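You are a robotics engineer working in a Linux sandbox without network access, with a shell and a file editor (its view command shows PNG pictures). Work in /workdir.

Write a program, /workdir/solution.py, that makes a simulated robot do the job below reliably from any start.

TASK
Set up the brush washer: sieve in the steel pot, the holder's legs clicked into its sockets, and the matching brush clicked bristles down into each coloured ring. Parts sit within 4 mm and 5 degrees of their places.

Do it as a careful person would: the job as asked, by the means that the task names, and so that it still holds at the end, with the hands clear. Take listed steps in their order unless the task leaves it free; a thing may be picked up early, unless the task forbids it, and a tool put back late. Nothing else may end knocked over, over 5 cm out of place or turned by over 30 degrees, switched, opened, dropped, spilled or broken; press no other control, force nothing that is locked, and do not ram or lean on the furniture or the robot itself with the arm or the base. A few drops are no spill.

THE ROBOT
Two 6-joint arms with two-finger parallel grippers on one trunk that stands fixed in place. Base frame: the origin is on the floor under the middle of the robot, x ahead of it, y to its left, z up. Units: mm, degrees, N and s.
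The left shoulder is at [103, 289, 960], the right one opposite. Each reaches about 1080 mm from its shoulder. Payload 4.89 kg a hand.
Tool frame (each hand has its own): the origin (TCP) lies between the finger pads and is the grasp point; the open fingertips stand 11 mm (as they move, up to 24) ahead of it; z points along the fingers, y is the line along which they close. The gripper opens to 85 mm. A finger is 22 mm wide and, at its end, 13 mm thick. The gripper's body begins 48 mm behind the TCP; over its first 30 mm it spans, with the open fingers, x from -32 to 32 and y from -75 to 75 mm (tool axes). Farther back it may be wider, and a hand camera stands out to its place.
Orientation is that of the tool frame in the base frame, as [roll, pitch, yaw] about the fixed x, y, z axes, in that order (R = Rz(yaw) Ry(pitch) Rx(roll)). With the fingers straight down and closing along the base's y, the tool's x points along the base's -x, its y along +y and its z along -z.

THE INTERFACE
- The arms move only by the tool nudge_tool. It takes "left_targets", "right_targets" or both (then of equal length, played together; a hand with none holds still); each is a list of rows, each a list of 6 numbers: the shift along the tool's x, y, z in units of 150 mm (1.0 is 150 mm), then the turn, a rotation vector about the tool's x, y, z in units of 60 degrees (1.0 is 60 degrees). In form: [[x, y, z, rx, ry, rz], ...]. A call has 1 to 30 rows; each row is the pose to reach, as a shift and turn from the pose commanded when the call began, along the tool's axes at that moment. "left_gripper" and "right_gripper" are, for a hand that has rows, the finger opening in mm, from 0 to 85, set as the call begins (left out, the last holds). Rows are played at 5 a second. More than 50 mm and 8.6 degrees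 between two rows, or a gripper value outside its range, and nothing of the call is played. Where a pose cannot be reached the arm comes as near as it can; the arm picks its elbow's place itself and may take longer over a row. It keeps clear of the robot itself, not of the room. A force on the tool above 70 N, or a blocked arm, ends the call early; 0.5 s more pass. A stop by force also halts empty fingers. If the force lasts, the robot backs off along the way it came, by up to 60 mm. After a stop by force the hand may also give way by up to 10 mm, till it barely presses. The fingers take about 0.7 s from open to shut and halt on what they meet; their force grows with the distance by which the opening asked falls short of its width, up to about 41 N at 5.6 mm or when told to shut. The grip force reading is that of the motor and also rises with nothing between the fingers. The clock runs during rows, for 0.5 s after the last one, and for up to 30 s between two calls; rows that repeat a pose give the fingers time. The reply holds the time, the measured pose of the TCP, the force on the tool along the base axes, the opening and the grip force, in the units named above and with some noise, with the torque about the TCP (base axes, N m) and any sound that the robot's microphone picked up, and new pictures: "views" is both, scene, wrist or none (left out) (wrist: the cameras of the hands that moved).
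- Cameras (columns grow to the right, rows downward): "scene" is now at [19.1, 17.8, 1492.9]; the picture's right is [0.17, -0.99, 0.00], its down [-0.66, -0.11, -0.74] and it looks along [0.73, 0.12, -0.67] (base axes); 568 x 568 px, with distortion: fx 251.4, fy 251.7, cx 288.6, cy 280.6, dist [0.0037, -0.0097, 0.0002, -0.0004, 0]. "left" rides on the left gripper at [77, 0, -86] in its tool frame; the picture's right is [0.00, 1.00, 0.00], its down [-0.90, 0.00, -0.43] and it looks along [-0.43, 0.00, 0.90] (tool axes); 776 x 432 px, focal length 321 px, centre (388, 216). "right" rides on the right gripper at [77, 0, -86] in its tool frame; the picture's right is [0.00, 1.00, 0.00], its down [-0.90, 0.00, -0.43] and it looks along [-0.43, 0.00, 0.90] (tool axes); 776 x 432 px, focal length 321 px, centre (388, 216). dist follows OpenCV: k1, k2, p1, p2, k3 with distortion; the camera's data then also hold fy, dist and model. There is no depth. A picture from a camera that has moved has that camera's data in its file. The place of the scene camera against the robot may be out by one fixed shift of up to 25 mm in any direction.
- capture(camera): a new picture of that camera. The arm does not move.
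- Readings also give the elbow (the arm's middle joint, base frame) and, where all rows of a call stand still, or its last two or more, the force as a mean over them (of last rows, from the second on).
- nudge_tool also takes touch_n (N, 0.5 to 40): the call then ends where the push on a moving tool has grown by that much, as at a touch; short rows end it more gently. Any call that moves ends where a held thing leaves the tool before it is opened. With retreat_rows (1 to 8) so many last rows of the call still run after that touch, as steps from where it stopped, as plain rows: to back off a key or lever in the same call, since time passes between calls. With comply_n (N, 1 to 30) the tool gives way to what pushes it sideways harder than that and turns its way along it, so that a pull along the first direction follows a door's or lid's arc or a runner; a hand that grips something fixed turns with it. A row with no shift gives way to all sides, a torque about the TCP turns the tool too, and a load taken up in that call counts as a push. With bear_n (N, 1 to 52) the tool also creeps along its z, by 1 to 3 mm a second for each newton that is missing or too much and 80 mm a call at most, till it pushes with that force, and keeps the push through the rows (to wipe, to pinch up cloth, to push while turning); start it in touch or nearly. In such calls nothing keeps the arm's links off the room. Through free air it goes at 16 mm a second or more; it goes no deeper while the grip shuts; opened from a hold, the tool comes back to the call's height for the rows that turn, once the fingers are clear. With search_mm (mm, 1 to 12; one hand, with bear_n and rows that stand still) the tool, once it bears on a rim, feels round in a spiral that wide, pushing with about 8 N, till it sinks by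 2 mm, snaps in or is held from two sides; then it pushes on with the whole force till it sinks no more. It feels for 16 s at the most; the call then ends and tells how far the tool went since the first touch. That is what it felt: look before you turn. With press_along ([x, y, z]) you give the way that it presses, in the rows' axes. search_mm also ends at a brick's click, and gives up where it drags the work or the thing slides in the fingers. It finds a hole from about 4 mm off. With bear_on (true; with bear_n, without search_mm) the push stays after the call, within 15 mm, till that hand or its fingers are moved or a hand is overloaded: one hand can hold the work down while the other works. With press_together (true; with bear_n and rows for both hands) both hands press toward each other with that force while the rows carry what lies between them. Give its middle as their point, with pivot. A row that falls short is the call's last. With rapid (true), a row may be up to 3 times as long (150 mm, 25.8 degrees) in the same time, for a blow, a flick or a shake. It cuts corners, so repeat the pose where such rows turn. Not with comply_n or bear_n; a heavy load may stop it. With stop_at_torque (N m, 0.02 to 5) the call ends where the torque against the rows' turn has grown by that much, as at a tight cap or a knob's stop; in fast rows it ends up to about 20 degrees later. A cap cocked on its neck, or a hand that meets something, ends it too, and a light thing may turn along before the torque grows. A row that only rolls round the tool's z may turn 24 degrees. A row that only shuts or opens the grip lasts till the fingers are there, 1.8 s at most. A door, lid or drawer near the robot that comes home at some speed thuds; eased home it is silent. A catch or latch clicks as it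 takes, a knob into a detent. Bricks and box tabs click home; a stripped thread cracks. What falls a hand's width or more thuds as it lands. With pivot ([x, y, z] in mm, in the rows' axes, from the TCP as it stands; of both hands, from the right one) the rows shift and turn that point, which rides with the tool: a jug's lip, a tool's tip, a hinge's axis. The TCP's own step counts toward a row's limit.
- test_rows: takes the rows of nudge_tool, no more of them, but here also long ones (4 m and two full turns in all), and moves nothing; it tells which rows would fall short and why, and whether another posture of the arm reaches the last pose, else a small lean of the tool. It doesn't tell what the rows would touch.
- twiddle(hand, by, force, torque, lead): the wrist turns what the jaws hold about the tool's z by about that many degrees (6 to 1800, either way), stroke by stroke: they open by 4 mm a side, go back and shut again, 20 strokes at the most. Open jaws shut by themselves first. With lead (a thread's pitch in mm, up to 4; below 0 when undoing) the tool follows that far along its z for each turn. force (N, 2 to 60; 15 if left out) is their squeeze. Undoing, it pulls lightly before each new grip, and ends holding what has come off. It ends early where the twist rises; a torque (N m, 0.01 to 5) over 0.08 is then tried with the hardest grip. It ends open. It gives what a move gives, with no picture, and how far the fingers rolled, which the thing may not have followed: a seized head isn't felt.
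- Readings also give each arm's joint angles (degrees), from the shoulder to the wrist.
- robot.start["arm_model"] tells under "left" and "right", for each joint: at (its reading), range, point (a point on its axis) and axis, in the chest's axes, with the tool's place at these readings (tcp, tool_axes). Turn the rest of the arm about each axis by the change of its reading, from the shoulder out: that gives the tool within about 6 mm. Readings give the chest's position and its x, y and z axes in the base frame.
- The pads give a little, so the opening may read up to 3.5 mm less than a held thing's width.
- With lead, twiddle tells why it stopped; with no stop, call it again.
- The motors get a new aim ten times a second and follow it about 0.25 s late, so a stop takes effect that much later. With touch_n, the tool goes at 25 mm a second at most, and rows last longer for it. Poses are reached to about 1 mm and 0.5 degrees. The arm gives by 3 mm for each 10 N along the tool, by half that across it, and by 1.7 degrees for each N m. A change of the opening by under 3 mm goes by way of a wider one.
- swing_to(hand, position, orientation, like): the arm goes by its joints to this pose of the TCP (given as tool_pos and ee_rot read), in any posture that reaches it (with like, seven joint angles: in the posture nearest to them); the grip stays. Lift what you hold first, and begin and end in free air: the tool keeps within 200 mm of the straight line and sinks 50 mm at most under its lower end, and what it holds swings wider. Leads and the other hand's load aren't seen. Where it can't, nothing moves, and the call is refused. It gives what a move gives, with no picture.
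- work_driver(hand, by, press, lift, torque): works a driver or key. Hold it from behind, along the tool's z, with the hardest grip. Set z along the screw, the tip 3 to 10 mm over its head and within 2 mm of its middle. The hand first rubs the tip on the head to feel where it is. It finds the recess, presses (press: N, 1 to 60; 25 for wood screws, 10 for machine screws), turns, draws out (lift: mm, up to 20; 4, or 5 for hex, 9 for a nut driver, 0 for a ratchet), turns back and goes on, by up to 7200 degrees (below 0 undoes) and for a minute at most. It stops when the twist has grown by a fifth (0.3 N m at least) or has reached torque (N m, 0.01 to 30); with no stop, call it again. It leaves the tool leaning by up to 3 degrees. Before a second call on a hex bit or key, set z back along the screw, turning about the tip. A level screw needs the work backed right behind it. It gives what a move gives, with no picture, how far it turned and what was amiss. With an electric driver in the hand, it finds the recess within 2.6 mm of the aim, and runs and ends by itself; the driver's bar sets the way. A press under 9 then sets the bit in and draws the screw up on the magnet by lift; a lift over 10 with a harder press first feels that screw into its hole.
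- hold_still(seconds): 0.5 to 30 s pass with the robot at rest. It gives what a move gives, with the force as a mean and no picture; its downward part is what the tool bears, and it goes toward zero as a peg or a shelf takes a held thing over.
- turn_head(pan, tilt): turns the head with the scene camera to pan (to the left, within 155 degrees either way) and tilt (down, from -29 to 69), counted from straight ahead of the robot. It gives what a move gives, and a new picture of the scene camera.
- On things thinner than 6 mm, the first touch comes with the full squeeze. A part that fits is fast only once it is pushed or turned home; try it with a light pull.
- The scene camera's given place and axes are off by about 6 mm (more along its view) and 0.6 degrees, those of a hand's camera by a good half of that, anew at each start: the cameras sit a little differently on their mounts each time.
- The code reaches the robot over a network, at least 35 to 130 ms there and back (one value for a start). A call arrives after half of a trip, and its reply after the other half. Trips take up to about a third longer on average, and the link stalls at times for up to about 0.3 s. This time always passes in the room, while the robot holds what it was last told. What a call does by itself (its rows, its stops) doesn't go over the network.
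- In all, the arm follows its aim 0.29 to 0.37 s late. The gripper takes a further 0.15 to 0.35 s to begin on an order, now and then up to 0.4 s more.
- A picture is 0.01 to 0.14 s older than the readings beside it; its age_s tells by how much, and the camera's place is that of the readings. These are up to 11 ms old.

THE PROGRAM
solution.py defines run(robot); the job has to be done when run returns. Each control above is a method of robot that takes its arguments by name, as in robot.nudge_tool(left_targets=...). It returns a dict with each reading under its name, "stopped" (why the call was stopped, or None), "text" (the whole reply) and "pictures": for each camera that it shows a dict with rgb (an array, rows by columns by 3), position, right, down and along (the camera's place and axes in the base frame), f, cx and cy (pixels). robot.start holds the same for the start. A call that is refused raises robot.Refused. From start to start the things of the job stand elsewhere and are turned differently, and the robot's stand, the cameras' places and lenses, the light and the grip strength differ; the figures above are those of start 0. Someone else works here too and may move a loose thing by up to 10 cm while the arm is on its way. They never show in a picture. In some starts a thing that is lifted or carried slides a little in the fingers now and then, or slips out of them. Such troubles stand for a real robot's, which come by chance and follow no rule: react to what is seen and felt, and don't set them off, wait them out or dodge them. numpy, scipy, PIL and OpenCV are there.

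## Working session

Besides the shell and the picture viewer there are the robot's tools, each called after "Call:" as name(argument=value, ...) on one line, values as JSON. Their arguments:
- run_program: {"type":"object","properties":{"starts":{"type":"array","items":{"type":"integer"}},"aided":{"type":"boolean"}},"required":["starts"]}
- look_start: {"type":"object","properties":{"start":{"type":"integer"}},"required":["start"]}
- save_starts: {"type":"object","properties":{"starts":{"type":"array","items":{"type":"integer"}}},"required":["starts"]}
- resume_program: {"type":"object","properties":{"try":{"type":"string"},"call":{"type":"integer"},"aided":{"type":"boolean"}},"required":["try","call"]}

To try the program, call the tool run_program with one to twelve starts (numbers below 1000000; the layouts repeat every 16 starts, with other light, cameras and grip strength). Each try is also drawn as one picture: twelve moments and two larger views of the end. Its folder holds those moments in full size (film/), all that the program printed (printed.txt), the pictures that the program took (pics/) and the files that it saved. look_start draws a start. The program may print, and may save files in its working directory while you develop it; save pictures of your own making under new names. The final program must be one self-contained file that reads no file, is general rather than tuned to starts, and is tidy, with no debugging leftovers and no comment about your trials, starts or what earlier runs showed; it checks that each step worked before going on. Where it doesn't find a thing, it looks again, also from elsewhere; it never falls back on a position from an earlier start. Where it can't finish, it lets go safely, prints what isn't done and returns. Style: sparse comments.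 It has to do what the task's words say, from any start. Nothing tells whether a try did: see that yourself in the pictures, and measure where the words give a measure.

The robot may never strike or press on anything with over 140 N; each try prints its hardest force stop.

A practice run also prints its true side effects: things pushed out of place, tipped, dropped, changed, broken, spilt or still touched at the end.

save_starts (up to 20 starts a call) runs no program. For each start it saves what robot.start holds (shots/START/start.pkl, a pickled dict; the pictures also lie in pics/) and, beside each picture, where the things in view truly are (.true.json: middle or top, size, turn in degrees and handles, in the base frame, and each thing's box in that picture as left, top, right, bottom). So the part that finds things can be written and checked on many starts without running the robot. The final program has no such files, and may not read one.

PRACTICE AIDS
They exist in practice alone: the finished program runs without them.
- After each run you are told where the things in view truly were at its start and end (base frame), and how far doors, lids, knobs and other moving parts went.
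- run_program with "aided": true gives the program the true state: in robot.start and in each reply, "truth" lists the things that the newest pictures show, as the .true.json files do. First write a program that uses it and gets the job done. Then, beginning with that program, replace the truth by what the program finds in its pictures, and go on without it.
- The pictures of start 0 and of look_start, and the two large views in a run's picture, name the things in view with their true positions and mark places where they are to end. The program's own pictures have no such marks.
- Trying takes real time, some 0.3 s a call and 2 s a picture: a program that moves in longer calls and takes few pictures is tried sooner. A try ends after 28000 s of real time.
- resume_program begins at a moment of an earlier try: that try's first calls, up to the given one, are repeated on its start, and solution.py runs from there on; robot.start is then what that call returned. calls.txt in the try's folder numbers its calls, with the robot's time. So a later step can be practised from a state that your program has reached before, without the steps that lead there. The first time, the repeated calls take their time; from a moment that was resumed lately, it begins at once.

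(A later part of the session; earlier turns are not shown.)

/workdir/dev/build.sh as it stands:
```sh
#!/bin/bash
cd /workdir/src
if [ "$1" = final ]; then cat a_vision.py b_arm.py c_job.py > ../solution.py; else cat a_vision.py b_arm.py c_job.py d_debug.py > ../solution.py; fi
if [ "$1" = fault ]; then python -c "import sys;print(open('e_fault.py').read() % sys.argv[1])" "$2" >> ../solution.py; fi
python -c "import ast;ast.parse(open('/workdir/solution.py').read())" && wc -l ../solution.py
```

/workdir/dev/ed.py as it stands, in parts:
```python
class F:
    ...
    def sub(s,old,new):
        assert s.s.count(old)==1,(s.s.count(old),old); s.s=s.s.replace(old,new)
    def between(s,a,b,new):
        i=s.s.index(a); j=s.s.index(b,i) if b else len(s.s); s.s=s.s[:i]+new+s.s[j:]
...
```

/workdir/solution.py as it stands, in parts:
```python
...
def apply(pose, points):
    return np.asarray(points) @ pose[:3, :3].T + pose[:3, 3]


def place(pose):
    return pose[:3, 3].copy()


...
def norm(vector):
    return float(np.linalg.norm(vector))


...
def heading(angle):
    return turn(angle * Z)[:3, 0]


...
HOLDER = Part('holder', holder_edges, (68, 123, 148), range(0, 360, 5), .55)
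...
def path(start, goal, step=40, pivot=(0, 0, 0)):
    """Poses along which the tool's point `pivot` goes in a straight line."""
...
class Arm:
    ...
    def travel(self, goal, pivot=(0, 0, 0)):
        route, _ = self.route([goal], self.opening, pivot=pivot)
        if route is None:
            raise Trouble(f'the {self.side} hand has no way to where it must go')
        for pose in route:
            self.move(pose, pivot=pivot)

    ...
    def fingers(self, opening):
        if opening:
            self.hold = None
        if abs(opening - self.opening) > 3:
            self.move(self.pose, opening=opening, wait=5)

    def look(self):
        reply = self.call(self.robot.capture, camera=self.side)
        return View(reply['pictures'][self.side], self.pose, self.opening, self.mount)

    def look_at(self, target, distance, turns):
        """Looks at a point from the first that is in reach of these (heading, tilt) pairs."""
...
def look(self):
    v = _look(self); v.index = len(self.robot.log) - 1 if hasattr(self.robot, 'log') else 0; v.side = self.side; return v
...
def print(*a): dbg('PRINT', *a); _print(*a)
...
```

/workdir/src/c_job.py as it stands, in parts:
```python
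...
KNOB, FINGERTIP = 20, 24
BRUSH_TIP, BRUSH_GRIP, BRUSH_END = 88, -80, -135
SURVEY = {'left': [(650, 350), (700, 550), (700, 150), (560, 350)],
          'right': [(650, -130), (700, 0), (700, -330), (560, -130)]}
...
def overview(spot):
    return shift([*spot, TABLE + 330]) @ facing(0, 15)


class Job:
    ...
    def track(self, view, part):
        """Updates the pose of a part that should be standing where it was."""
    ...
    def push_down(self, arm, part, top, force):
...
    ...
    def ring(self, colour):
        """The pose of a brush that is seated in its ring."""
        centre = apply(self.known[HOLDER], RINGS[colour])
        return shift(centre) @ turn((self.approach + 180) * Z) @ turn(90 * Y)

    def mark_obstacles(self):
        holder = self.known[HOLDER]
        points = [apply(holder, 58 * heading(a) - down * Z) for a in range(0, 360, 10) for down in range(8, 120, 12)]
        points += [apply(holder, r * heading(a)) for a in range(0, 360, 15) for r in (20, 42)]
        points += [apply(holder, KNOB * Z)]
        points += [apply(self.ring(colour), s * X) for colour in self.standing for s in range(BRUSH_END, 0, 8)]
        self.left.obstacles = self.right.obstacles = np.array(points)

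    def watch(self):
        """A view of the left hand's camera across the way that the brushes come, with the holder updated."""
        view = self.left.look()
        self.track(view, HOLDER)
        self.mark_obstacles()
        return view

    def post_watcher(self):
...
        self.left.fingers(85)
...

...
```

```bash
cd /workdir && cat src/c_job.py
```

```text
# The job

SIEVE_SEAT, HOLDER_SEAT = TABLE + 18, TABLE + 123
KNOB, FINGERTIP = 20, 24
BRUSH_TIP, BRUSH_GRIP, BRUSH_END = 88, -80, -135
SURVEY = {'left': [(650, 350), (700, 550), (700, 150), (560, 350)],
          'right': [(650, -130), (700, 0), (700, -330), (560, -130)]}
PARK = {'left': (600, 520), 'right': (600, -300)}
TRIES = 8
RETRY_OFFSETS = [(0, 0, 0), (0, 0, 0)] + [2 * heading(a) for a in (0, 120, 240)]


def raised(pose, height):
    return shift(height * Z) @ pose


def overview(spot):
    return shift([*spot, TABLE + 330]) @ facing(0, 15)


class Job:
    def __init__(self, robot):
        self.left, self.right = Arm(robot, 'left', self.listen), Arm(robot, 'right', self.listen)
        self.known = {}  # where each part was last seen
        self.sound = None  # the last click or pop of the part that is being pressed
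        self.clicked = set()
        self.standing = set()  # colours of the rings that have a brush in them
        self.trail = []  # poses that the held part has been carried through
        self.approach = 0  # heading along which the right hand brings the brushes

    def listen(self, heard):
        for self.sound in re.findall('snap|pop', heard):
            if self.sound == 'pop':  # it does not tell which part came loose
                self.clicked.clear()

    # Finding things

    def look_closely(self, arm, part, pose):
        outward, target = arm.outward(place(pose)), place(pose)
        angles = [outward]
        if part in BRUSHES.values():
            target = apply(pose, -50 * X)
            angles.insert(0, outward + wrap(bearing(pose[:3, 0]) + 90 - outward, 180))
        else:
            arm.fingers(85)
        return arm.look_at(target, 205, [(angle, tilt) for tilt in (0, 10, 20, 30, 40) for angle in angles])

    def locate(self, arm, part):
        """Looks where the part was last seen, then over the whole table; returns its pose and the view."""
        for spot in [None] + SURVEY[arm.side]:
            pose = self.known.get(part)
            if spot:
                arm.travel(overview(spot))
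                pose = detect(arm.look(), part._replace(need=.8 * part.need), np.add(spot, (150, 0)), 330, 1.5)
            for _ in range(3):
                if pose is None:
                    break
                view, expected = self.look_closely(arm, part, pose), pose
                pose = detect(view, part, place(pose), 140, 1.1)
                if pose is not None and norm(place(pose - expected)) < 25:
                    self.known[part] = pose
                    return pose, view
        raise Trouble(f'the {part.name} is not to be seen')

    def track(self, view, part):
        """Updates the pose of a part that should be standing where it was."""
        pose, score = best_fit([view], part, [self.known[part]], (3, 3, .05, .05, .05, 2))
        if score < .8 * part.need:
            pose = detect(view, part, place(self.known[part]), 140, 1.1)
        if pose is None:
            raise Trouble(f'the {part.name} is no longer where it was')
        self.known[part] = pose
        return pose

    def calibrate(self, arm, lean, views=()):
        """Measures how the hand's camera sits on its mount, from views all round the holder."""
        pose = raised(self.known[HOLDER], rise_to_rest(HOLDER, self.known[HOLDER]))
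        outward = arm.outward(place(pose))
        views, seen = list(views), [pose] * len(views)
        for side, tilt, distance in ((0, 0, 190), (-45, 20, 230), (0, 25, 300), (45, 20, 210)):
            view = arm.look_at(place(pose), distance, [(outward + share * side, tilt + lean + more)
                                                       for share in (1, .5) for more in (0, 10, 20)])
            guesses = search(view, HOLDER.shape, pose, 25, range(-8, 9, 4), cell=1)
            found, score = best_fit([view], HOLDER, guesses, (5, 5, 5, .5, .5, 3))
            if score > .75 * HOLDER.need:
                views.append(view)
                seen.append(found)
        if len(views) >= 4:
            pose, scores = fit(views, HOLDER.shape, pose, (8, 8, .2, .05, .05, 4),
                               reaches=(30, 12, 6, 3, 2, 2), mount=arm.mount, seen=seen)
            if scores.min() > .65 * HOLDER.need and scores.mean() > HOLDER.need:
                self.known[HOLDER] = pose
                return
        arm.mount[:] = 0
        raise Trouble('the views of the holder disagree')

    # Handling

    def pick(self, arm, part, pose, view, plan, hover, opening, freedom):
        """Grips the part as `plan` says, checking on the way down that it is still there."""
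        grasp, _ = plan(pose)
        arm.fingers(opening)
        arm.travel(raised(grasp, hover))
        arm.move(raised(grasp, hover))
        pose, score = best_fit([view, arm.look()], part, [pose], freedom)
        if score < .85 * part.need:
            raise Trouble(f'the {part.name} has moved')
        grasp, seat = plan(pose)
        arm.travel(raised(grasp, 50))
        if arm.move(raised(grasp, 4), 5, touch=6):
            raise Trouble(f'something is in the way at the {part.name}')
        arm.settle(grasp)
        found, score = best_fit([arm.look()], part, [pose], (2, 2, 2, .5, .5, 2))
        if score < .7 * part.need or norm(place(found - pose)) > 6:
            raise Trouble(f'the {part.name} has moved')
        arm.fingers(0)
        if not 7 < arm.opening < 19:
            raise Trouble(f'the fingers did not close on the {part.name}')
        arm.hold = shift(place(inv(arm.pose) @ grasp) * (1, 0, 1)) @ inv(grasp) @ pose
        self.known[part], self.trail = pose, [pose]
        return seat

    def carry(self, arm, pose, pivot=(0, 0, 0)):
        """Brings the held part to a pose, with its point `pivot` going straight."""
        arm.travel(pose @ inv(arm.hold), apply(arm.hold, pivot))
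        self.trail.append(pose)

    def press_home(self, arm, seat, force):
        """Lowers the held part until it clicks or bears `force`; returns whether it is down in its seat."""
        self.sound, touched = None, False
        for _ in range(50):
            gap = (arm.pose @ arm.hold)[2, 3] - seat[2, 3]
            if self.sound == 'snap' or gap < -7 or arm.load > (force if gap < 5 else 7):
                return self.sound == 'snap' or abs(gap) < 5
            if gap > 10 and not touched:
                touched = arm.move(raised(arm.pose, -min(gap - 7, 25)), 4, touch=5)
            else:
                arm.move(raised(arm.pose, -2.5), 1.5)
        return False

    def release(self, arm, part, opening):
        """Opens while pressing lightly, since the least pull undoes a click."""
        for _ in range(4):
            if 3 < arm.load < 9:
                break
            arm.move(raised(arm.pose, np.clip((arm.load - 5.5) / 2.3, -2, 6)), 2)
        arm.fingers(opening)
        arm.move(arm.pose @ shift(-15 * Z), 8)
        arm.move(arm.pose @ shift(-75 * Z), 25)
        if self.sound == 'snap':
            self.clicked.add(part)

    def push_down(self, arm, part, top, force):
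        """Presses a part that stands in its place, perhaps unclicked, home with a fingertip on its top."""
        poses = [shift(top) @ facing(arm.outward(top), tilt) @ shift((0, 6, -FINGERTIP)) for tilt in (0, 10, 20, 30)]
        pose = next((p for p in poses if arm.route([raised(p, 50), raised(p, 15)], 32, 20)[1]), poses[-1])
        arm.travel(raised(pose, 50))
        arm.fingers(0)
        self.sound = None
        arm.move(raised(pose, 3), 4, touch=3)
        for _ in range(30):
            if arm.load > force or arm.pose[2, 3] < pose[2, 3] - 7:
                break
            arm.move(raised(arm.pose, -3), 1.5)
        firm = arm.load > force and arm.pose[2, 3] < pose[2, 3] + 4
        arm.move(raised(pose, 50), 15)
        arm.fingers(32)
        if not (firm or self.sound == 'snap'):
            raise Trouble(f'the {part.name} does not click home')
        self.clicked.add(part)

    def put_back(self, arm):
        with suppress(Trouble):
            for pose in self.trail[:0:-1]:
                arm.travel(pose @ inv(arm.hold))
            arm.travel(raised(self.trail[0], 25) @ inv(arm.hold))
        if arm.hold is not None:
            arm.move(raised(arm.pose, self.trail[0][2, 3] - 4 - (arm.pose @ arm.hold)[2, 3]), 5, touch=4)

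    def recover(self):
        """Sets down what is still held and draws the hands out of the way."""
        for arm in (self.left, self.right):
            if arm.hold is not None:
                with suppress(Trouble):
                    self.put_back(arm)
            with suppress(Trouble):
                arm.fingers(max(32, min(arm.opening, 85)))
                if arm.pose[2, 3] < LOWEST - 5 or not arm.clear(arm.pose, 85):
                    arm.move(arm.pose @ shift(-60 * Z), 20)
                    arm.move(raised(arm.pose, max(0, LOWEST - arm.pose[2, 3])))

    def persist(self, step, *args):
        """Repeats a step until it reports that it has seen its result."""
        for _ in range(TRIES):
            try:
                if step(*args):
                    return True
            except Trouble as trouble:
                print(f'Trouble: {trouble}')
                self.recover()
        return False

    # Sieve and holder

    def plan_upright(self, pose, seat, grip, depth, lift):
        """The least leaning grasp that the left arm can carry to the seat, in any of its three turns."""
        arm, options = self.left, []
        for tilt, off in product((0, 10, 20, 30, 40), range(-45, 46, 15)):
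            tools, cost = [], tilt + .7 * abs(off)
            for end in (pose, seat):
                outward = arm.outward(place(end))
                aside = wrap(bearing(end[:3, 0]) + 180 + off - outward, 120)
                tools.append(shift(apply(end, (grip + .15 * tilt) * Z)) @ facing(outward + aside, tilt)
                             @ shift(-depth * Z))
                cost += .1 * abs(aside)
            options.append((cost, *tools))
        for elbow in (25, 12):
            for _, grasp, goal in sorted(options, key=lambda option: option[0]):
                lifted = raised(grasp, goal[2, 3] + lift - grasp[2, 3])
                if arm.route([raised(grasp, 70), grasp, lifted, raised(goal, lift), goal], 45, elbow)[1]:
                    return grasp, bearing((goal @ inv(grasp) @ pose)[:3, 0])
        raise Trouble('no grasp is within reach')

    def measure_upright(self, part, view, depth):
        """Measures how the part hangs in the left hand, where it may have slid or swung."""
        arm = self.left
        frame = arm.pose @ shift(depth * Z)
        pose, sigma = arm.pose @ arm.hold, (4, .7, 4, 1, 6, 3)
        found, score = best_fit([view], part, [pose], sigma, frame)
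        if score < 1.12 * part.need:
            slides = [frame @ shift(down * Z) @ turn(swing * Y) @ inv(frame) @ pose
                      for down in (0, 7) for swing in range(-27, 28, 3)]
            found, score = best_fit([view], part, slides, sigma, frame)
        if score < .85 * part.need:
            raise Trouble(f'the {part.name} cannot be made out in the hand')
        arm.hold = inv(arm.pose) @ found

    def bring_to_pot(self, part, pose, view, height, grip, depth, lift, entry, force):
        """Picks up the sieve or the holder and seats it on the pot's axis at `height`."""
        arm = self.left

        def seat(angle):
            pot = self.known[POT]
            if part is HOLDER:
                angle += wrap(bearing(pot[:3, 0]) - angle, 120)
            return shift([*pot[:2, 3], height]) @ turn(angle * Z)

        first = seat(arm.outward(place(self.known[POT])) + 180)
        angle = self.pick(arm, part, pose, view, lambda at: self.plan_upright(at, first, grip, depth, lift),
                          70, 45, (3, 3, .3, .1, .1, 2))
        pose = self.trail[0]
        arm.move(raised(arm.pose, height + lift - pose[2, 3]), 20)
        self.trail.append(arm.pose @ arm.hold)
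        over = raised(seat(angle), lift)
        aside = (over @ inv(arm.hold))[:3, 1]
        stations = [shift(side * np.sign(aside[1]) * aside) @ over for side in (120, -120)]
        self.carry(arm, next((station for station in stations
                              if arm.route([station @ inv(arm.hold)], 45, 20)[1]), stations[-1]))
        arm.move(arm.pose)
        view = arm.look()
        self.track(view, POT)
        self.measure_upright(part, view, depth)
        self.carry(arm, raised(seat(angle), lift))
        self.known[part] = seat(angle)
        for offset in RETRY_OFFSETS:
            arm.move(raised(seat(angle), entry) @ inv(arm.hold), 5, touch=5)
            self.measure_upright(part, arm.look(), depth)
            arm.settle(shift(offset) @ raised(seat(angle), entry) @ inv(arm.hold))
            if self.press_home(arm, seat(angle), force):
                return self.release(arm, part, 45)
            arm.move(raised(seat(angle), lift) @ inv(arm.hold), 10)
        self.known[part] = pose
        raise Trouble(f'the {part.name} does not go in')

    def prepare(self):
        self.right.travel(overview(PARK['right']))
        self.locate(self.left, HOLDER)
        self.calibrate(self.left, 0)
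        return True

    def sieve(self):
        pot, view = self.locate(self.left, POT)
        seat = shift([*pot[:2, 3], SIEVE_SEAT])
        pose, score = best_fit([view], SIEVE, [seat], (2, 2, 1, .1, .1, .1))
        if score < SIEVE.need:
            pose, view = self.locate(self.left, SIEVE)
        if norm(place(pose - seat)) < 7:
            return True
        pose = shift(place(pose)) @ turn((self.left.outward(place(pose)) + 180) * Z)
        self.bring_to_pot(SIEVE, pose, view, SIEVE_SEAT, grip=65, depth=8, lift=98, entry=86, force=3)
        return False

    def legs_in_sockets(self, holder, view):
        if abs(holder[2, 3] - HOLDER_SEAT) > 3:
            return False
        pot = turn_to_sockets(view, shift([*holder[:2, 3], TABLE + POT.heights[0]]))
        if pot is None:
            raise Trouble('the sockets are not to be seen')
        self.known[POT] = pot
        return abs(wrap(bearing(pot[:3, 0]) - bearing(holder[:3, 0]), 120)) < 3

    def holder(self):
        pose, view = self.locate(self.left, HOLDER)
        if not self.legs_in_sockets(pose, view):
            self.clicked.discard(HOLDER)
            self.bring_to_pot(HOLDER, pose, view, HOLDER_SEAT, grip=12.5, depth=15, lift=54, entry=32, force=35)
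        elif HOLDER in self.clicked:
            return True
        else:
            self.push_down(self.left, HOLDER, apply(pose, KNOB * Z), 35)
        return False

    # Brushes

    def ring(self, colour):
        """The pose of a brush that is seated in its ring."""
        centre = apply(self.known[HOLDER], RINGS[colour])
        return shift(centre) @ turn((self.approach + 180) * Z) @ turn(90 * Y)

    def mark_obstacles(self):
        holder = self.known[HOLDER]
        points = [apply(holder, 58 * heading(a) - down * Z) for a in range(0, 360, 10) for down in range(8, 120, 12)]
        points += [apply(holder, r * heading(a)) for a in range(0, 360, 15) for r in (20, 42)]
        points += [apply(holder, KNOB * Z)]
        points += [apply(self.ring(colour), s * X) for colour in self.standing for s in range(BRUSH_END, 0, 8)]
        self.left.obstacles = self.right.obstacles = np.array(points)

    def watch(self):
        """A view of the left hand's camera across the way that the brushes come, with the holder updated."""
        view = self.left.look()
        self.track(view, HOLDER)
        self.mark_obstacles()
        return view

    def post_watcher(self):
        target = place(self.known[HOLDER]) - 30 * heading(self.approach) + 110 * Z
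        self.left.fingers(85)
        self.left.look_at(target, 320, [(self.approach - side, 35) for side in (90, 80, 70, 60)])

    def prepare_brushes(self):
        _, view = self.locate(self.left, HOLDER)
        self.mark_obstacles()
        self.left.travel(overview(PARK['left']))
        self.calibrate(self.right, 15, [view])
        self.approach = self.right.outward(place(self.known[HOLDER]))
        self.right.travel(overview(SURVEY['right'][0]))
        self.post_watcher()
        return True

    def brush_stations(self, colour):
        """Where the upright brush is first measured, and where it hangs over its ring."""
        over = raised(self.ring(colour), BRUSH_TIP + 38)
        along = heading(self.approach)
        return shift(-(80 + place(over - self.known[HOLDER]) @ along) * along) @ over, over

    def plan_brush(self, pose, colour):
        """A grasp, leaning toward the handle's end, with which the right arm can also seat the brush."""
        axis = pose[:3, 0]
        level = shift(place(pose)) @ turn(bearing(axis) * Z) @ turn(-np.degrees(np.arcsin(axis[2])) * Y)
        room = apply(level, BRUSH_GRIP * X)[2] - TABLE - 1.5
        leans = (25, 15, 35) if room > 11 else (15, 25, 35)
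        for elbow, lean, roll in product((22, 12), leans, (0, 10, -10, 20, -20, 30, -30)):
            sin, cos = np.sin(np.radians([lean, 90 - lean]))
            depth = max(12, 24 - (room - 11 * sin - .3 * abs(roll)) / cos)
            hold = inv(shift(BRUSH_GRIP * X) @ facing(180, -lean) @ shift(-depth * Z))
            grasp = level @ turn(roll * X) @ inv(hold)
            seating = [station @ inv(hold) for station in (*self.brush_stations(colour), self.ring(colour))]
            taking = [raised(grasp, 120), grasp, raised(grasp, 45), shift(90 * Z - 40 * axis) @ grasp]
            _, loaded = self.right.route(taking, 32, elbow)
            if depth < 25 and loaded and loaded.route(seating, 32, elbow)[1]:
                return grasp, level @ turn(roll * X)
        raise Trouble(f'the {colour} brush cannot be reached')

    def measure_brush(self, part):
        """Measures how the brush sits in the right hand, where it may have slid or swung."""
        arm, view = self.right, self.watch()
        pose = arm.pose @ arm.hold
        frame = shift(apply(pose, BRUSH_GRIP * X) - place(arm.pose)) @ arm.pose
        guesses = [guess @ turn(-90 * X) for guess in
                   search(view, part.shape, pose @ turn(90 * X), 45, range(-36, 37, 2), 2, 1.1)]
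        found, score = best_fit([view], part, [pose] + guesses, (6, .3, 6, .2, 5, .2), frame)
        if score < .8 * part.need:
            raise Trouble(f'the {part.name} cannot be made out in the hand')
        arm.hold = inv(arm.pose) @ found

    def ring_views(self, thorough):
        yield self.watch()
        yield self.right.look()
        for side in (-25, 25) if thorough else ():
            turns = [(self.approach + side, tilt) for tilt in (35, 25, 45)]
            yield self.right.look_at(place(self.known[HOLDER]) + 70 * Z, 300, turns)

    def in_ring(self, colour):
        part = BRUSHES[colour]
        for view in self.ring_views(colour in self.standing):
            seat = self.ring(colour)
            pose, score = best_fit([view], part, [seat], (3, 1, 1, .1, 2, 2))
            if score > part.need and norm(place(pose - seat)) < 5 and angle_between(pose[:3, 0], -Z) < 5:
                return True
        return False

    def seat_brush(self, colour):
        arm, part = self.right, BRUSHES[colour]
        pose, view = self.locate(arm, part)
        rolled = self.pick(arm, part, pose, view, lambda at: self.plan_brush(at, colour),
                           120, 32, (5, 3, 6, .1, 4, 2))
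        arm.hold = arm.hold @ inv(self.trail[0]) @ rolled
        self.trail = [rolled]
        arm.move(raised(arm.pose, 45), 15)
        self.carry(arm, shift(90 * Z - 40 * rolled[:3, 0]) @ rolled)
        self.carry(arm, self.brush_stations(colour)[0], BRUSH_TIP * X)
        self.measure_brush(part)
        for station in self.brush_stations(colour):
            self.carry(arm, station)
        for offset in RETRY_OFFSETS:
            self.measure_brush(part)
            arm.move(raised(self.ring(colour), BRUSH_TIP + 12) @ inv(arm.hold), 10)
            self.measure_brush(part)
            arm.settle(shift(offset) @ raised(self.ring(colour), BRUSH_TIP + 4) @ inv(arm.hold))
            if self.press_home(arm, self.ring(colour), 14):
                self.release(arm, part, 32)
                self.standing.add(colour)
                return
            arm.move(raised(arm.pose, self.trail[-1][2, 3] - (arm.pose @ arm.hold)[2, 3]), 10)
        raise Trouble(f'the {part.name} does not go in')

    def brush(self, colour):
        part = BRUSHES[colour]
        if not self.in_ring(colour):
            self.standing.discard(colour)
            self.clicked.discard(part)
            self.mark_obstacles()
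            self.seat_brush(colour)
            return False
        self.standing.add(colour)
        self.mark_obstacles()
        if part in self.clicked:
            return True
        self.push_down(self.right, part, apply(self.ring(colour), BRUSH_END * X), 20)
        return False

    def do(self):
        """Returns what is left undone."""
        brushes = {colour: f'the {colour} brush is not clicked into its ring' for colour in RINGS}
        if not (self.persist(self.prepare) and self.persist(self.sieve)):
            return ['the sieve is not in the pot', 'the holder is not clicked in', *brushes.values()]
        if not self.persist(self.holder):
            return ['the holder is not clicked in', *brushes.values()]
        if not self.persist(self.prepare_brushes):
            return list(brushes.values())
        farthest_first = sorted(RINGS, key=lambda colour: -place(self.ring(colour)) @ heading(self.approach))
        seated = [colour for colour in farthest_first if self.persist(self.brush, colour)]
        still_seated = [colour for colour in seated if self.persist(self.brush, colour)]
        return [brushes[colour] for colour in RINGS if colour not in still_seated]

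    def park(self):
        for arm in (self.right, self.left):
            with suppress(Trouble):
                arm.travel(overview(PARK[arm.side]))


def run(robot):
    job = Job(robot)
    undone = job.do()
    job.park()
    print('Not done: ' + '; '.join(undone) if undone else 'The brush washer is set up.')
```

```bash
cd /workdir && cat src/d_debug.py src/e_fault.py dev/ed.py dev/fits.py && dev/build.sh && ls runs | tail -30
```

```text
# ---- development tail ----
import pickle, sys, time, traceback
np.set_printoptions(precision=1, suppress=True, linewidth=200)
DBG = []
def dbg(*a): DBG.append(' '.join(str(x) for x in a))
def caller(skip=()):
    f = sys._getframe(2); out = []
    while f and f.f_code.co_name not in ('persist', 'run', '_run', 'do'):
        if f.f_code.co_name not in ('move', 'call', 'best_match', '<listcomp>'): out.append(f.f_code.co_name)
        f = f.f_back
    return '<'.join(out[:3])
class Rec:
    def __init__(s, robot): s.r = robot; s.start = robot.start; s.Refused = robot.Refused; s.log = [('start', {}, s.slim(robot.start))]
    def slim(s, r): return {**r, 'pictures': {k: {**p, 'rgb': cv2.imencode('.png', p['rgb'])[1]} for k, p in r.get('pictures', {}).items()}}
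    def __getattr__(s, name):
        def call(**kw):
            r = getattr(s.r, name)(**kw); s.log.append((name, kw, s.slim(r))); n = len(s.log) - 1
            if name == 'capture': dbg(f'#{n} pic', kw['camera'], caller())
            else:
                h = 'left' if 'left_targets' in kw else 'right'
                dbg(f'#{n} t{r["time_s"]:.0f}', h[0], caller(), r[h + '_tool_pos'], np.round(r[h + '_ee_rot']).astype(int), 'F', r[h + '_contact_force'], 'w', r[h + '_grip_width'], r.get('heard') or '', (r['stopped'] or '')[:60])
            return r
        return call
def _p(pose): return f'{place(pose)} yaw {bearing(pose[:3, 0]):.1f} xz {np.degrees(np.arcsin(np.clip(pose[2, 0], -1, 1))):.1f}'
_best_fit, _fit, _run = best_fit, fit, run
def best_fit(views, part, guesses, sigma, frame=None):
    pose, score = _best_fit(views, part, guesses, sigma, frame)
    dbg('   fit', caller(), part.name + ('S' if part is POT_SOCKETS else ''), f'n{len(guesses)} score {score:.2f}', _p(pose), 'moved', np.array(place(pose - guesses[0])), f'{norm(rotvec(inv(guesses[0]) @ pose)):.1f}')
    HOOK(views, part, pose, score, caller())
    FITS.append(dict(views=[(v.index, v.side, v.tool, v.opening, v.mount.copy()) for v in views], part=part.name, guess=guesses[0], sigma=sigma, frame=frame, pose=pose, score=score, caller=caller()))
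    return pose, score
FITS = []
def HOOK(*a): pass
_look = Arm.look
def look(self):
    v = _look(self); v.index = len(self.robot.log) - 1 if hasattr(self.robot, 'log') else 0; v.side = self.side; return v
Arm.look = look
def fit(*a, **k):
    r = _fit(*a, **k)
    if k.get('mount') is not None: dbg('   CAL', np.round(k['mount'], 2).tolist(), np.round(r[1], 2).tolist(), _p(r[0]))
    return r
_print = print
def print(*a): dbg('PRINT', *a); _print(*a)
def run(robot):
    rec = Rec(robot); t = time.process_time()
    try: _run(rec)
    except Exception: print(traceback.format_exc()[-900:])
    _print('calls', len(rec.log), 'cpu', round(time.process_time() - t))
    open('dbg.txt', 'w').write('\n'.join(DBG) + '\n'); pickle.dump(rec.log, open('log.pkl', 'wb')); pickle.dump(FITS, open('fits.pkl', 'wb'))


# ---- fault injection (practice only): lets a part go at a chosen moment ----
FAULTS = %s
def _fault_for(robot):
    key = round(sum(abs(x) for x in robot.start['left_tool_pos']) + float(robot.start['pictures']['scene']['rgb'].sum() %% 1000))
    return FAULTS[key %% len(FAULTS)]
_move = Arm.move
STATE = {}
def move(self, goal, *a, **k):
    r = _move(self, goal, *a, **k)
    if 'fault' not in STATE:
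        STATE['fault'] = _fault_for(self.robot); STATE['n'] = 0; print('FAULT', STATE['fault'])
    name, where, n = STATE['fault']
    f = sys._getframe(1); names = []; part = None
    while f:
        names.append(f.f_code.co_name)
        if f.f_code.co_name in ('seat_brush', 'bring_to_pot'): part = f.f_locals['part'].name
        f = f.f_back
    if self.hold is not None and part and name in part and where in names and 'recover' not in names:
        STATE['n'] += 1
        if STATE['n'] == n:
            z = [[0] * 6] * 4
            self.robot.nudge_tool(**{self.side + '_targets': z, self.side + '_gripper': 26})
            self.robot.nudge_tool(**{self.side + '_targets': z})
            self.robot.nudge_tool(**{self.side + '_targets': z, self.side + '_gripper': 0})
            dbg('INJECTED', part, place(self.pose @ self.hold))
    return r
Arm.move = move
class F:
    def __init__(s,name): s.p='/workdir/src/'+name; s.s=open(s.p).read()
    def sub(s,old,new):
        assert s.s.count(old)==1,(s.s.count(old),old); s.s=s.s.replace(old,new)
    def between(s,a,b,new):
        i=s.s.index(a); j=s.s.index(b,i) if b else len(s.s); s.s=s.s[:i]+new+s.s[j:]
    def __enter__(s): return s
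    def __exit__(s,t,*a):
        if t is None: open(s.p,'w').write(s.s)
"""Offline access to the fits of dev runs."""
import pickle, sys, cv2, numpy as np
sys.path.insert(0,'/workdir/dev')
from replay import load, rgb, overlay
import types
def src():
    m=types.ModuleType('sol'); exec(compile(''.join(open('/workdir/src/'+f).read() for f in ('a_vision.py','b_arm.py','c_job.py')),'sol','exec'),m.__dict__); return m
S=src()
PARTS={p.name:p for p in [S.POT,S.SIEVE,S.HOLDER,*S.BRUSHES.values()]}
class Run:
    def __init__(s,d):
        s.d=d; s.log=pickle.load(open(d+'/log.pkl','rb')); s.fits=pickle.load(open(d+'/fits.pkl','rb'))
    def view(s,spec):
        i,side,tool,opening,mount=spec; p=s.log[i][2]['pictures'][side]
        return S.View({**p,'rgb':cv2.imdecode(p['rgb'],1)},tool,opening,mount)
    def select(s,caller='',part=''):
        return [f for f in s.fits if f['caller'].startswith(caller) and part in f['part']]
def P(p): return f'{S.place(p).round(1)} yaw {S.bearing(p[:3,0]):.1f}'
1025 ../solution.py
009_start45
009_start46
009_start47
009_start48
009_start49
009_start50
010_start100
010_start101
010_start102
010_start103
010_start104
010_start105
010_start106
010_start107
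010_start108
010_start109
010_start110
010_start111
011_start104
011_start110
011_start112
011_start113
011_start114
011_start115
011_start116
011_start117
011_start118
011_start119
011_start120
011_start121
```

```bash
cd /workdir && cat > /tmp/e1.py <<'EOF'
import sys; sys.path.insert(0,'/workdir/dev')
from ed import F
with F('c_job.py') as f:
    f.between('    def watch(self):', '    def prepare_brushes', '''    def watch(self):
        """A view of the left hand's camera across the way that the brushes come, with the holder updated."""
        if self.post is None or norm(place(self.left.pose - self.post)) > 5:
            target = place(self.known[HOLDER]) - 30 * heading(self.approach) + 110 * Z
            self.left.fingers(85)
            view = self.left.look_at(target, 320, [(self.approach - side, 35) for side in (90, 80, 70, 60)])
            self.post = self.left.pose
        else:
            view = self.left.look()
        self.track(view, HOLDER)
        self.mark_obstacles()
        return view

''')
    f.sub('''        self.right.travel(overview(SURVEY['right'][0]))
        self.post_watcher()
''','''        self.right.travel(overview(SURVEY['right'][0]))
''')
    f.sub('''        self.push_down(self.right, part, apply(self.ring(colour), BRUSH_END * X), 20)
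''','''        self.right.travel(overview(SURVEY['right'][0]))
        self.push_down(part, apply(self.ring(colour), BRUSH_END * X), 20)
''')
    f.sub("self.push_down(self.left, HOLDER, apply(pose, KNOB * Z), 35)","self.push_down(HOLDER, apply(pose, KNOB * Z), 35)")
    f.sub('''    def push_down(self, arm, part, top, force):
        """Presses a part that stands in its place, perhaps unclicked, home with a fingertip on its top."""
''','''    def push_down(self, part, top, force):
        """Presses a part that stands in its place, perhaps unclicked, home with a fingertip on its top."""
        arm = self.left
''')
    f.sub('''        self.approach = 0  # heading along which the right hand brings the brushes
''','''        self.approach = 0  # heading along which the right hand brings the brushes
        self.post = None  # where the left hand stands to watch them
''')
EOF
python /tmp/e1.py && dev/build.sh && cat >> solution.py <<'EOF'

# ---- practice only: pretends that one brush's click was not heard ----
_release = Job.release
def release(self, arm, part, opening):
    _release(self, arm, part, opening)
    if part.name.startswith(('red', 'green')) and not getattr(self, 'deaf', False):
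        self.deaf = True; self.clicked.discard(part); print('DEAF', part.name)
Job.release = release
EOF
```

```text
1028 ../solution.py
```

Call:
run_program(starts=[21,101,117,118,102,112], aided=true)

```text
start 21: the program ran to its end; ended at 497 s after 278 calls; force stops 0; side effects: none; picture: runs/012_start21/film.png
truly, at the start (base frame, mm): steel pot middle [754.0, 105.0, 840.0], turned -180.0 degrees; round sieve middle [765.0, 255.0, 845.0], turned -16.0 degrees; brush holder middle [818.0, 426.0, 844.0], turned 132.0 degrees; red bristle brush middle [836.0, -117.0, 818.0], turned -170.0 degrees; yellow bristle brush middle [895.0, -106.0, 818.0], turned -170.0 degrees; green bristle brush middle [777.0, -127.0, 818.0], turned -170.0 degrees
truly, at the end (base frame, mm): steel pot middle [754.0, 105.0, 840.0], turned -180.0 degrees; round sieve middle [753.0, 112.0, 849.0], turned -28.0 degrees; brush holder middle [746.0, 116.0, 900.0], turned 60.0 degrees; red bristle brush middle [754.0, 139.0, 946.0], turned 29.0 degrees; yellow bristle brush middle [731.0, 98.0, 946.0], turned 31.0 degrees; green bristle brush middle [778.0, 99.0, 946.0], turned 32.0 degrees; brush rest middle [834.0, -103.0, 809.0], turned -80.0 degrees
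truly, parts that move: orange clamp lever turns from 2 (shut) to 48 (open) degrees: 1.5 at the start, 1.5 to 1.5 on the way, 1.5 at the end
Trouble: the sieve has moved
DEAF red brush
The brush washer is set up.
calls 279 cpu 137

start 101: the program ran to its end; ended at 472 s after 266 calls; force stops 0; side effects: none; picture: runs/012_start101/film.png
truly, at the start (base frame, mm): steel pot middle [754.0, 105.0, 840.0], turned -180.0 degrees; round sieve middle [765.0, 255.0, 845.0], turned -16.0 degrees; brush holder middle [818.0, 426.0, 844.0], turned 132.0 degrees; red bristle brush middle [836.0, -117.0, 818.0], turned -170.0 degrees; yellow bristle brush middle [895.0, -106.0, 818.0], turned -170.0 degrees; green bristle brush middle [777.0, -127.0, 818.0], turned -170.0 degrees; brush rest middle [833.0, -103.0, 809.0], turned -80.0 degrees
truly, at the end (base frame, mm): steel pot middle [754.0, 105.0, 840.0], turned 180.0 degrees; round sieve middle [753.0, 112.0, 849.0], turned -28.0 degrees; brush holder middle [746.0, 116.0, 900.0], turned 60.0 degrees; red bristle brush middle [754.0, 139.0, 946.0], turned 30.0 degrees; yellow bristle brush middle [730.0, 98.0, 946.0], turned 31.0 degrees; green bristle brush middle [777.0, 98.0, 946.0], turned 29.0 degrees; brush rest middle [833.0, -103.0, 809.0], turned -80.0 degrees
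truly, parts that move: orange clamp lever turns from 2 (shut) to 48 (open) degrees: 1.5 at the start, 1.5 to 1.5 on the way, 1.5 at the end
DEAF red brush
The brush washer is set up.
calls 267 cpu 133

start 117: the program ran to its end; ended at 464 s after 263 calls; force stops 0; side effects: none; picture: runs/012_start117/film.png
truly, at the start (base frame, mm): steel pot middle [754.0, 105.0, 840.0], turned -180.0 degrees; round sieve middle [765.0, 255.0, 845.0], turned -16.0 degrees; brush holder middle [818.0, 426.0, 844.0], turned 132.0 degrees; red bristle brush middle [836.0, -117.0, 818.0], turned -170.0 degrees; yellow bristle brush middle [895.0, -106.0, 818.0], turned -170.0 degrees; green bristle brush middle [777.0, -127.0, 818.0], turned -170.0 degrees; brush rest middle [833.0, -103.0, 809.0], turned -80.0 degrees
truly, at the end (base frame, mm): steel pot middle [754.0, 105.0, 840.0], turned -180.0 degrees; round sieve middle [754.0, 112.0, 849.0], turned -27.0 degrees; brush holder middle [746.0, 116.0, 900.0], turned 60.0 degrees; red bristle brush middle [754.0, 139.0, 946.0], turned 30.0 degrees; yellow bristle brush middle [731.0, 98.0, 946.0], turned 32.0 degrees; green bristle brush middle [777.0, 98.0, 946.0], turned 30.0 degrees; brush rest middle [833.0, -103.0, 809.0], turned -80.0 degrees
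truly, parts that move: orange clamp lever turns from 2 (shut) to 48 (open) degrees: 1.5 at the start, 1.5 to 1.5 on the way, 1.5 at the end
DEAF red brush
The brush washer is set up.
calls 264 cpu 133

start 118: the program ran to its end; ended at 465 s after 257 calls; force stops 0; side effects: none; picture: runs/012_start118/film.png
truly, at the start (base frame, mm): steel pot middle [886.0, 212.0, 840.0], turned -90.0 degrees; round sieve middle [847.0, 388.0, 845.0], turned -21.0 degrees; brush holder middle [830.0, 529.0, 844.0], turned -1.0 degrees; red bristle brush middle [854.0, -20.0, 818.0], turned 177.0 degrees; yellow bristle brush middle [913.0, -23.0, 818.0], turned 177.0 degrees; green bristle brush middle [794.0, -16.0, 818.0], turned 177.0 degrees; brush rest middle [854.0, -6.0, 809.0], turned -93.0 degrees
truly, at the end (base frame, mm): steel pot middle [886.0, 212.0, 840.0], turned -90.0 degrees; round sieve middle [879.0, 213.0, 849.0], turned -33.0 degrees; brush holder middle [888.0, 212.0, 900.0], turned -90.0 degrees; red bristle brush middle [892.0, 189.0, 946.0], turned 29.0 degrees; yellow bristle brush middle [893.0, 236.0, 946.0], turned 33.0 degrees; green bristle brush middle [852.0, 213.0, 946.0], turned 30.0 degrees
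truly, parts that move: orange clamp lever turns from 2 (shut) to 48 (open) degrees: 1.5 at the start, 1.5 to 1.5 on the way, 1.5 at the end
DEAF red brush
The brush washer is set up.
calls 258 cpu 135

start 102: the program ran to its end; ended at 467 s after 252 calls; force stops 0; side effects: none; picture: runs/012_start102/film.png
truly, at the start (base frame, mm): steel pot middle [886.0, 212.0, 840.0], turned -90.0 degrees; round sieve middle [847.0, 387.0, 845.0], turned -21.0 degrees; brush holder middle [830.0, 529.0, 844.0], turned -1.0 degrees; red bristle brush middle [853.0, -20.0, 818.0], turned 177.0 degrees; yellow bristle brush middle [913.0, -23.0, 818.0], turned 177.0 degrees; green bristle brush middle [794.0, -17.0, 818.0], turned 177.0 degrees
truly, at the end (base frame, mm): steel pot middle [886.0, 212.0, 840.0], turned -90.0 degrees; round sieve middle [879.0, 213.0, 849.0], turned -43.0 degrees; brush holder middle [889.0, 212.0, 900.0], turned -90.0 degrees; red bristle brush middle [893.0, 189.0, 946.0], turned 27.0 degrees; yellow bristle brush middle [893.0, 235.0, 946.0], turned 32.0 degrees; green bristle brush middle [852.0, 212.0, 946.0], turned 28.0 degrees
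truly, parts that move: orange clamp lever turns from 2 (shut) to 48 (open) degrees: 1.5 at the start, 1.5 to 1.5 on the way, 1.5 at the end
DEAF red brush
The brush washer is set up.
calls 253 cpu 133

start 112: the program ran to its end; ended at 562 s after 325 calls; force stops 0; side effects: none; picture: runs/012_start112/film.png
truly, at the start (base frame, mm): steel pot middle [903.0, 192.0, 840.0], turned 0.0 degrees; round sieve middle [900.0, 369.0, 845.0], turned 80.0 degrees; brush holder middle [805.0, 571.0, 844.0], turned 164.0 degrees; red bristle brush middle [838.0, -41.0, 818.0], turned 176.0 degrees; yellow bristle brush middle [897.0, -45.0, 818.0], turned 176.0 degrees; green bristle brush middle [778.0, -37.0, 818.0], turned 176.0 degrees
truly, at the end (base frame, mm): steel pot middle [904.0, 192.0, 840.0], turned 0.0 degrees; round sieve middle [904.0, 185.0, 849.0], turned 60.0 degrees; brush holder middle [911.0, 180.0, 900.0], turned -121.0 degrees; red bristle brush middle [903.0, 158.0, 946.0], turned 24.0 degrees; yellow bristle brush middle [927.0, 198.0, 946.0], turned 31.0 degrees; green bristle brush middle [880.0, 199.0, 946.0], turned 28.0 degrees
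truly, parts that move: orange clamp lever turns from 2 (shut) to 48 (open) degrees: 1.5 at the start, 1.5 to 1.5 on the way, 1.5 at the end
Trouble: the part slipped out of the fingers
Trouble: the part slipped out of the fingers
Trouble: the sieve has moved
DEAF green brush
The brush washer is set up.
calls 326 cpu 153
```

```bash
cd /workdir && grep -n -B6 -A3 "PRINT Trouble" runs/012_start112/dbg.txt | cut -c1-200; python dev/stats.py runs/012_start* | cut -c1-220 | tail -40
```

```text
50-#36 t67 l settle<pick<bring_to_pot [898.7, 368.5, 887.7] [-180   10  176] F [-0.1, 0.4, -0.1] w 45.2  
51-#37 t68 l settle<pick<bring_to_pot [898.5, 369.6, 888.8] [-180   10  176] F [-0.4, 0.7, -0.4] w 45.2  
52-#38 pic left look<look<pick
53-   fit pick<bring_to_pot<sieve sieve n1 score 0.51 [900.5 369.1 813.6] yaw 176.5 xz -0.2 moved [ 0.6 -0.2 -0.3] 0.2
54-#39 t71 l fingers<pick<bring_to_pot [898.6, 369.6, 888.7] [-180   10  176] F [0.3, 1.1, -0.1] w 15.4  
55-#40 t73 l bring_to_pot<sieve [898.4, 368.8, 990.6] [-180   10  176] F [0.5, -0.3, 0.7] w 0.0  
56:PRINT Trouble: the part slipped out of the fingers
57-#41 t75 l fingers<recover [898.4, 368.8, 990.7] [-180   10  176] F [-0.5, 0.0, 0.4] w 32.0  
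58-#42 t78 l fingers<look_closely<locate [898.3, 368.8, 990.7] [-180   10  176] F [-0.5, 0.0, -0.1] w 84.5  
59-#43 t80 l travel<look_at<look_closely [893.2, 189.3, 979.1] [180   0 164] F [-0.1, 0.9, 0.2] w 84.5  
--
75-#54 t98 l pick<bring_to_pot<sieve [898.1, 370.6, 891.9] [180  10 177] F [-0.5, -0.3, 0.4] w 44.5  
76-#55 t98 l settle<pick<bring_to_pot [898.3, 370.3, 888.8] [-180   10  177] F [0.0, -0.8, 0.5] w 44.5  
77-#56 pic left look<look<pick
78-   fit pick<bring_to_pot<sieve sieve n1 score 0.51 [900.2 369.7 813.5] yaw 176.6 xz -0.1 moved [ 0.1 -0.3 -0.5] 0.1
79-#57 t101 l fingers<pick<bring_to_pot [898.3, 370.3, 887.9] [-180   10  176] F [-0.3, 0.9, 0.1] w 15.6  
80-#58 t103 l bring_to_pot<sieve [898.3, 371.1, 992.3] [-180   10  176] F [-0.7, 0.3, -0.9] w 0.2  
81:PRINT Trouble: the part slipped out of the fingers
82-#59 t106 l fingers<recover [898.2, 370.9, 992.5] [-180   10  176] F [1.0, 0.3, 0.4] w 32.0  
83-#60 t108 l fingers<look_closely<locate [898.2, 370.9, 992.6] [-180   10  176] F [1.0, -1.2, -0.7] w 85.1  
84-#61 t110 l travel<look_at<look_closely [892.9, 187.6, 977.4] [180   0 165] F [1.0, -0.2, -0.4] w 85.1  
--
99-#71 t126 l travel<pick<bring_to_pot [898.5, 373.5, 938.1] [180  10 177] F [-0.2, -0.7, -0.8] w 45.2  
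100-#72 t129 l pick<bring_to_pot<sieve [898.3, 373.5, 892.2] [180  10 177] F [0.9, -0.2, 0.6] w 45.2  
101-#73 t130 l settle<pick<bring_to_pot [898.2, 373.4, 889.1] [180  10 177] F [0.2, 0.5, 0.4] w 45.2  
102-#74 t131 l settle<pick<bring_to_pot [898.2, 373.4, 888.0] [180  10 177] F [0.2, 1.7, -0.8] w 45.2  
103-#75 pic left look<look<pick
104-   fit pick<bring_to_pot<sieve sieve n1 score 0.04 [900.  372.7 813.2] yaw 176.8 xz 0.1 moved [ 0.5 -0.6 -0.8] 0.1
105:PRINT Trouble: the sieve has moved
106-#76 t133 l recover [888.3, 373.3, 946.7] [-180   10  177] F [-0.5, -0.1, 0.9] w 45.2  
107-#77 t134 l recover [888.9, 373.2, 965.5] [-180   10  177] F [0.5, 0.2, -0.2] w 45.2  
108-#78 t136 l fingers<look_closely<locate [888.8, 373.2, 965.4] [-180   10  177] F [-0.4, -0.3, 0.0] w 85.1  
012_start101 F25 snaps 4 
012_start102 F20 snaps 4 sieve:21mm/21d/0.45
012_start112 F23 snaps 4 
012_start117 F24 snaps 4 green :4mm/0d/0.69
012_start118 F24 snaps 4 
012_start21 F23 snaps 4 holder:5mm/27d/0.61
('calibrate', 'holder') 48 med 0.77 low [(0.5, '102'), (0.51, '112'), (0.51, '118'), (0.52, '118'), (0.52, 't21')]
('detect', 'brush') 82 med 0.83 low [(0.67, '102'), (0.68, '102'), (0.69, '117'), (0.7, '101'), (0.7, '117')]
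('detect', 'holder') 30 med 0.85 low [(0.8, 't21'), (0.81, '101'), (0.82, '101'), (0.82, 't21'), (0.83, '102')]
('detect', 'pot') 22 med 0.72 low [(0.67, '117'), (0.67, '117'), (0.68, '102'), (0.69, 't21'), (0.7, '112')]
('detect', 'sieve') 18 med 0.59 low [(0.56, '112'), (0.56, '112'), (0.57, '102'), (0.57, '112'), (0.57, 't21')]
('in_ring', 'brush') 80 med 0.59 low [(0.01, '102'), (0.01, '112'), (0.01, '112'), (0.01, '118'), (0.01, '118')]
('measure_brush', 'brush') 54 med 0.64 low [(0.47, '112'), (0.48, '102'), (0.49, '118'), (0.5, '102'), (0.51, '118')]
('measure_upright', 'holder') 13 med 0.64 low [(0.61, 't21'), (0.61, 't21'), (0.62, '101'), (0.62, '118'), (0.63, '101')]
('measure_upright', 'sieve') 13 med 0.43 low [(0.14, '102'), (0.41, '101'), (0.42, '102'), (0.42, '117'), (0.42, 't21')]
('pick', 'brush') 36 med 0.78 low [(0.64, '112'), (0.7, 't21'), (0.72, '117'), (0.73, '112'), (0.73, '117')]
('pick', 'holder') 12 med 0.78 low [(0.7, '102'), (0.7, '118'), (0.74, 't21'), (0.75, '101'), (0.76, '112')]
('pick', 'sieve') 20 med 0.51 low [(0.04, '112'), (0.06, 't21'), (0.44, 't21'), (0.45, '101'), (0.46, '102')]
('sieve', 'sieve') 16 med 0.17 low [(0.13, '102'), (0.14, '118'), (0.15, '112'), (0.15, 't21'), (0.15, 't21')]
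('track<bring_to_pot', 'pot') 12 med 0.68 low [(0.61, 't21'), (0.62, '101'), (0.62, '117'), (0.67, '101'), (0.67, '102')]
('track<watch', 'holder') 114 med 0.66 low [(0.56, '101'), (0.57, 't21'), (0.58, '101'), (0.58, '101'), (0.58, '101')]
('turn_to_sockets', 'potS') 22 med 0.71 low [(0.37, '117'), (0.38, '101'), (0.4, 't21'), (0.42, '112'), (0.43, '102')]
```

View /workdir/runs/012_start112/film.png

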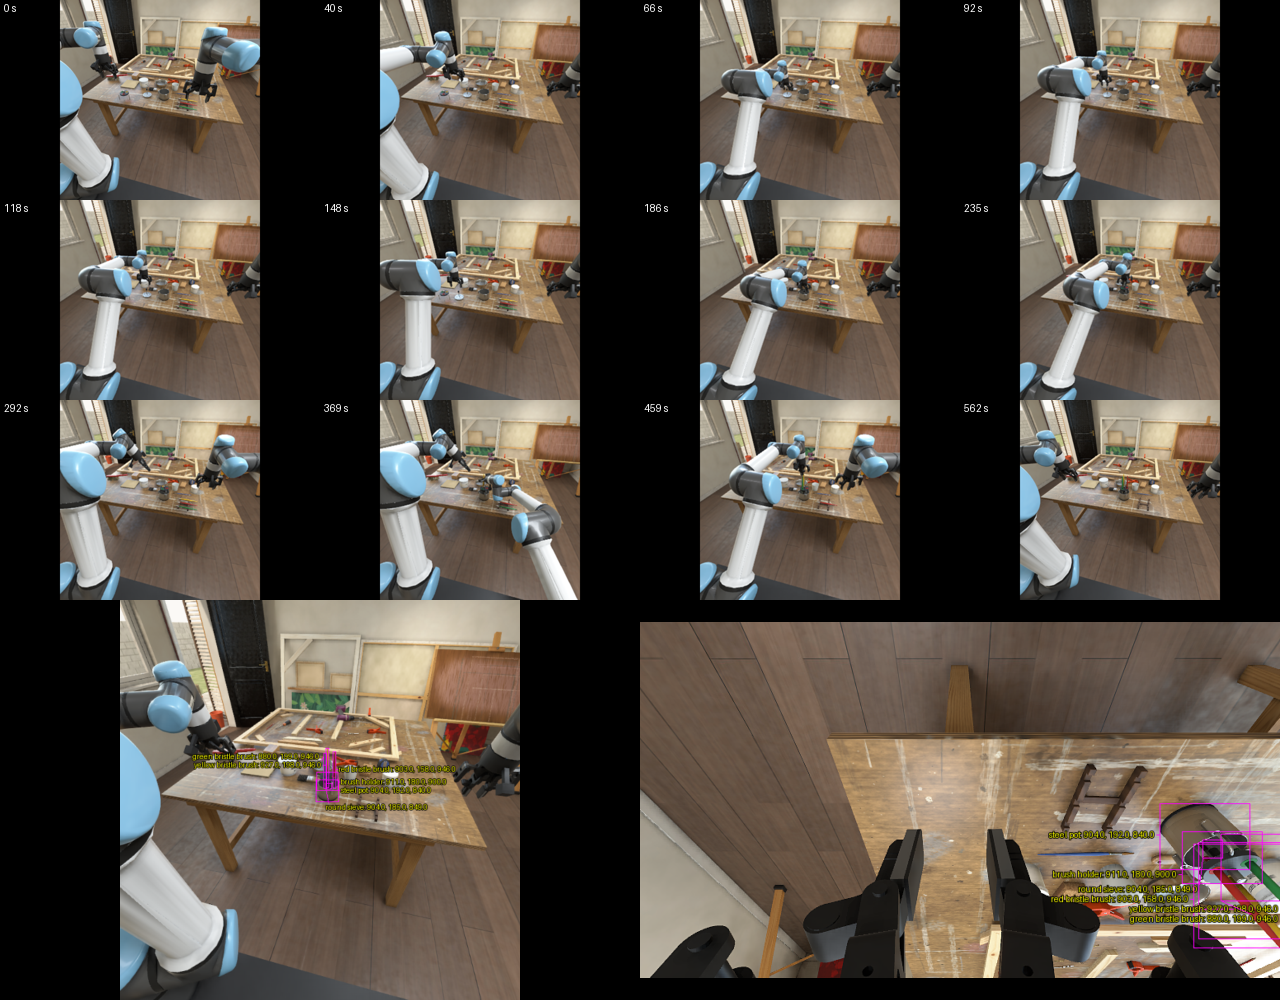

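```bash
cd /workdir && dev/build.sh
```

```text
1028 ../solution.py
```

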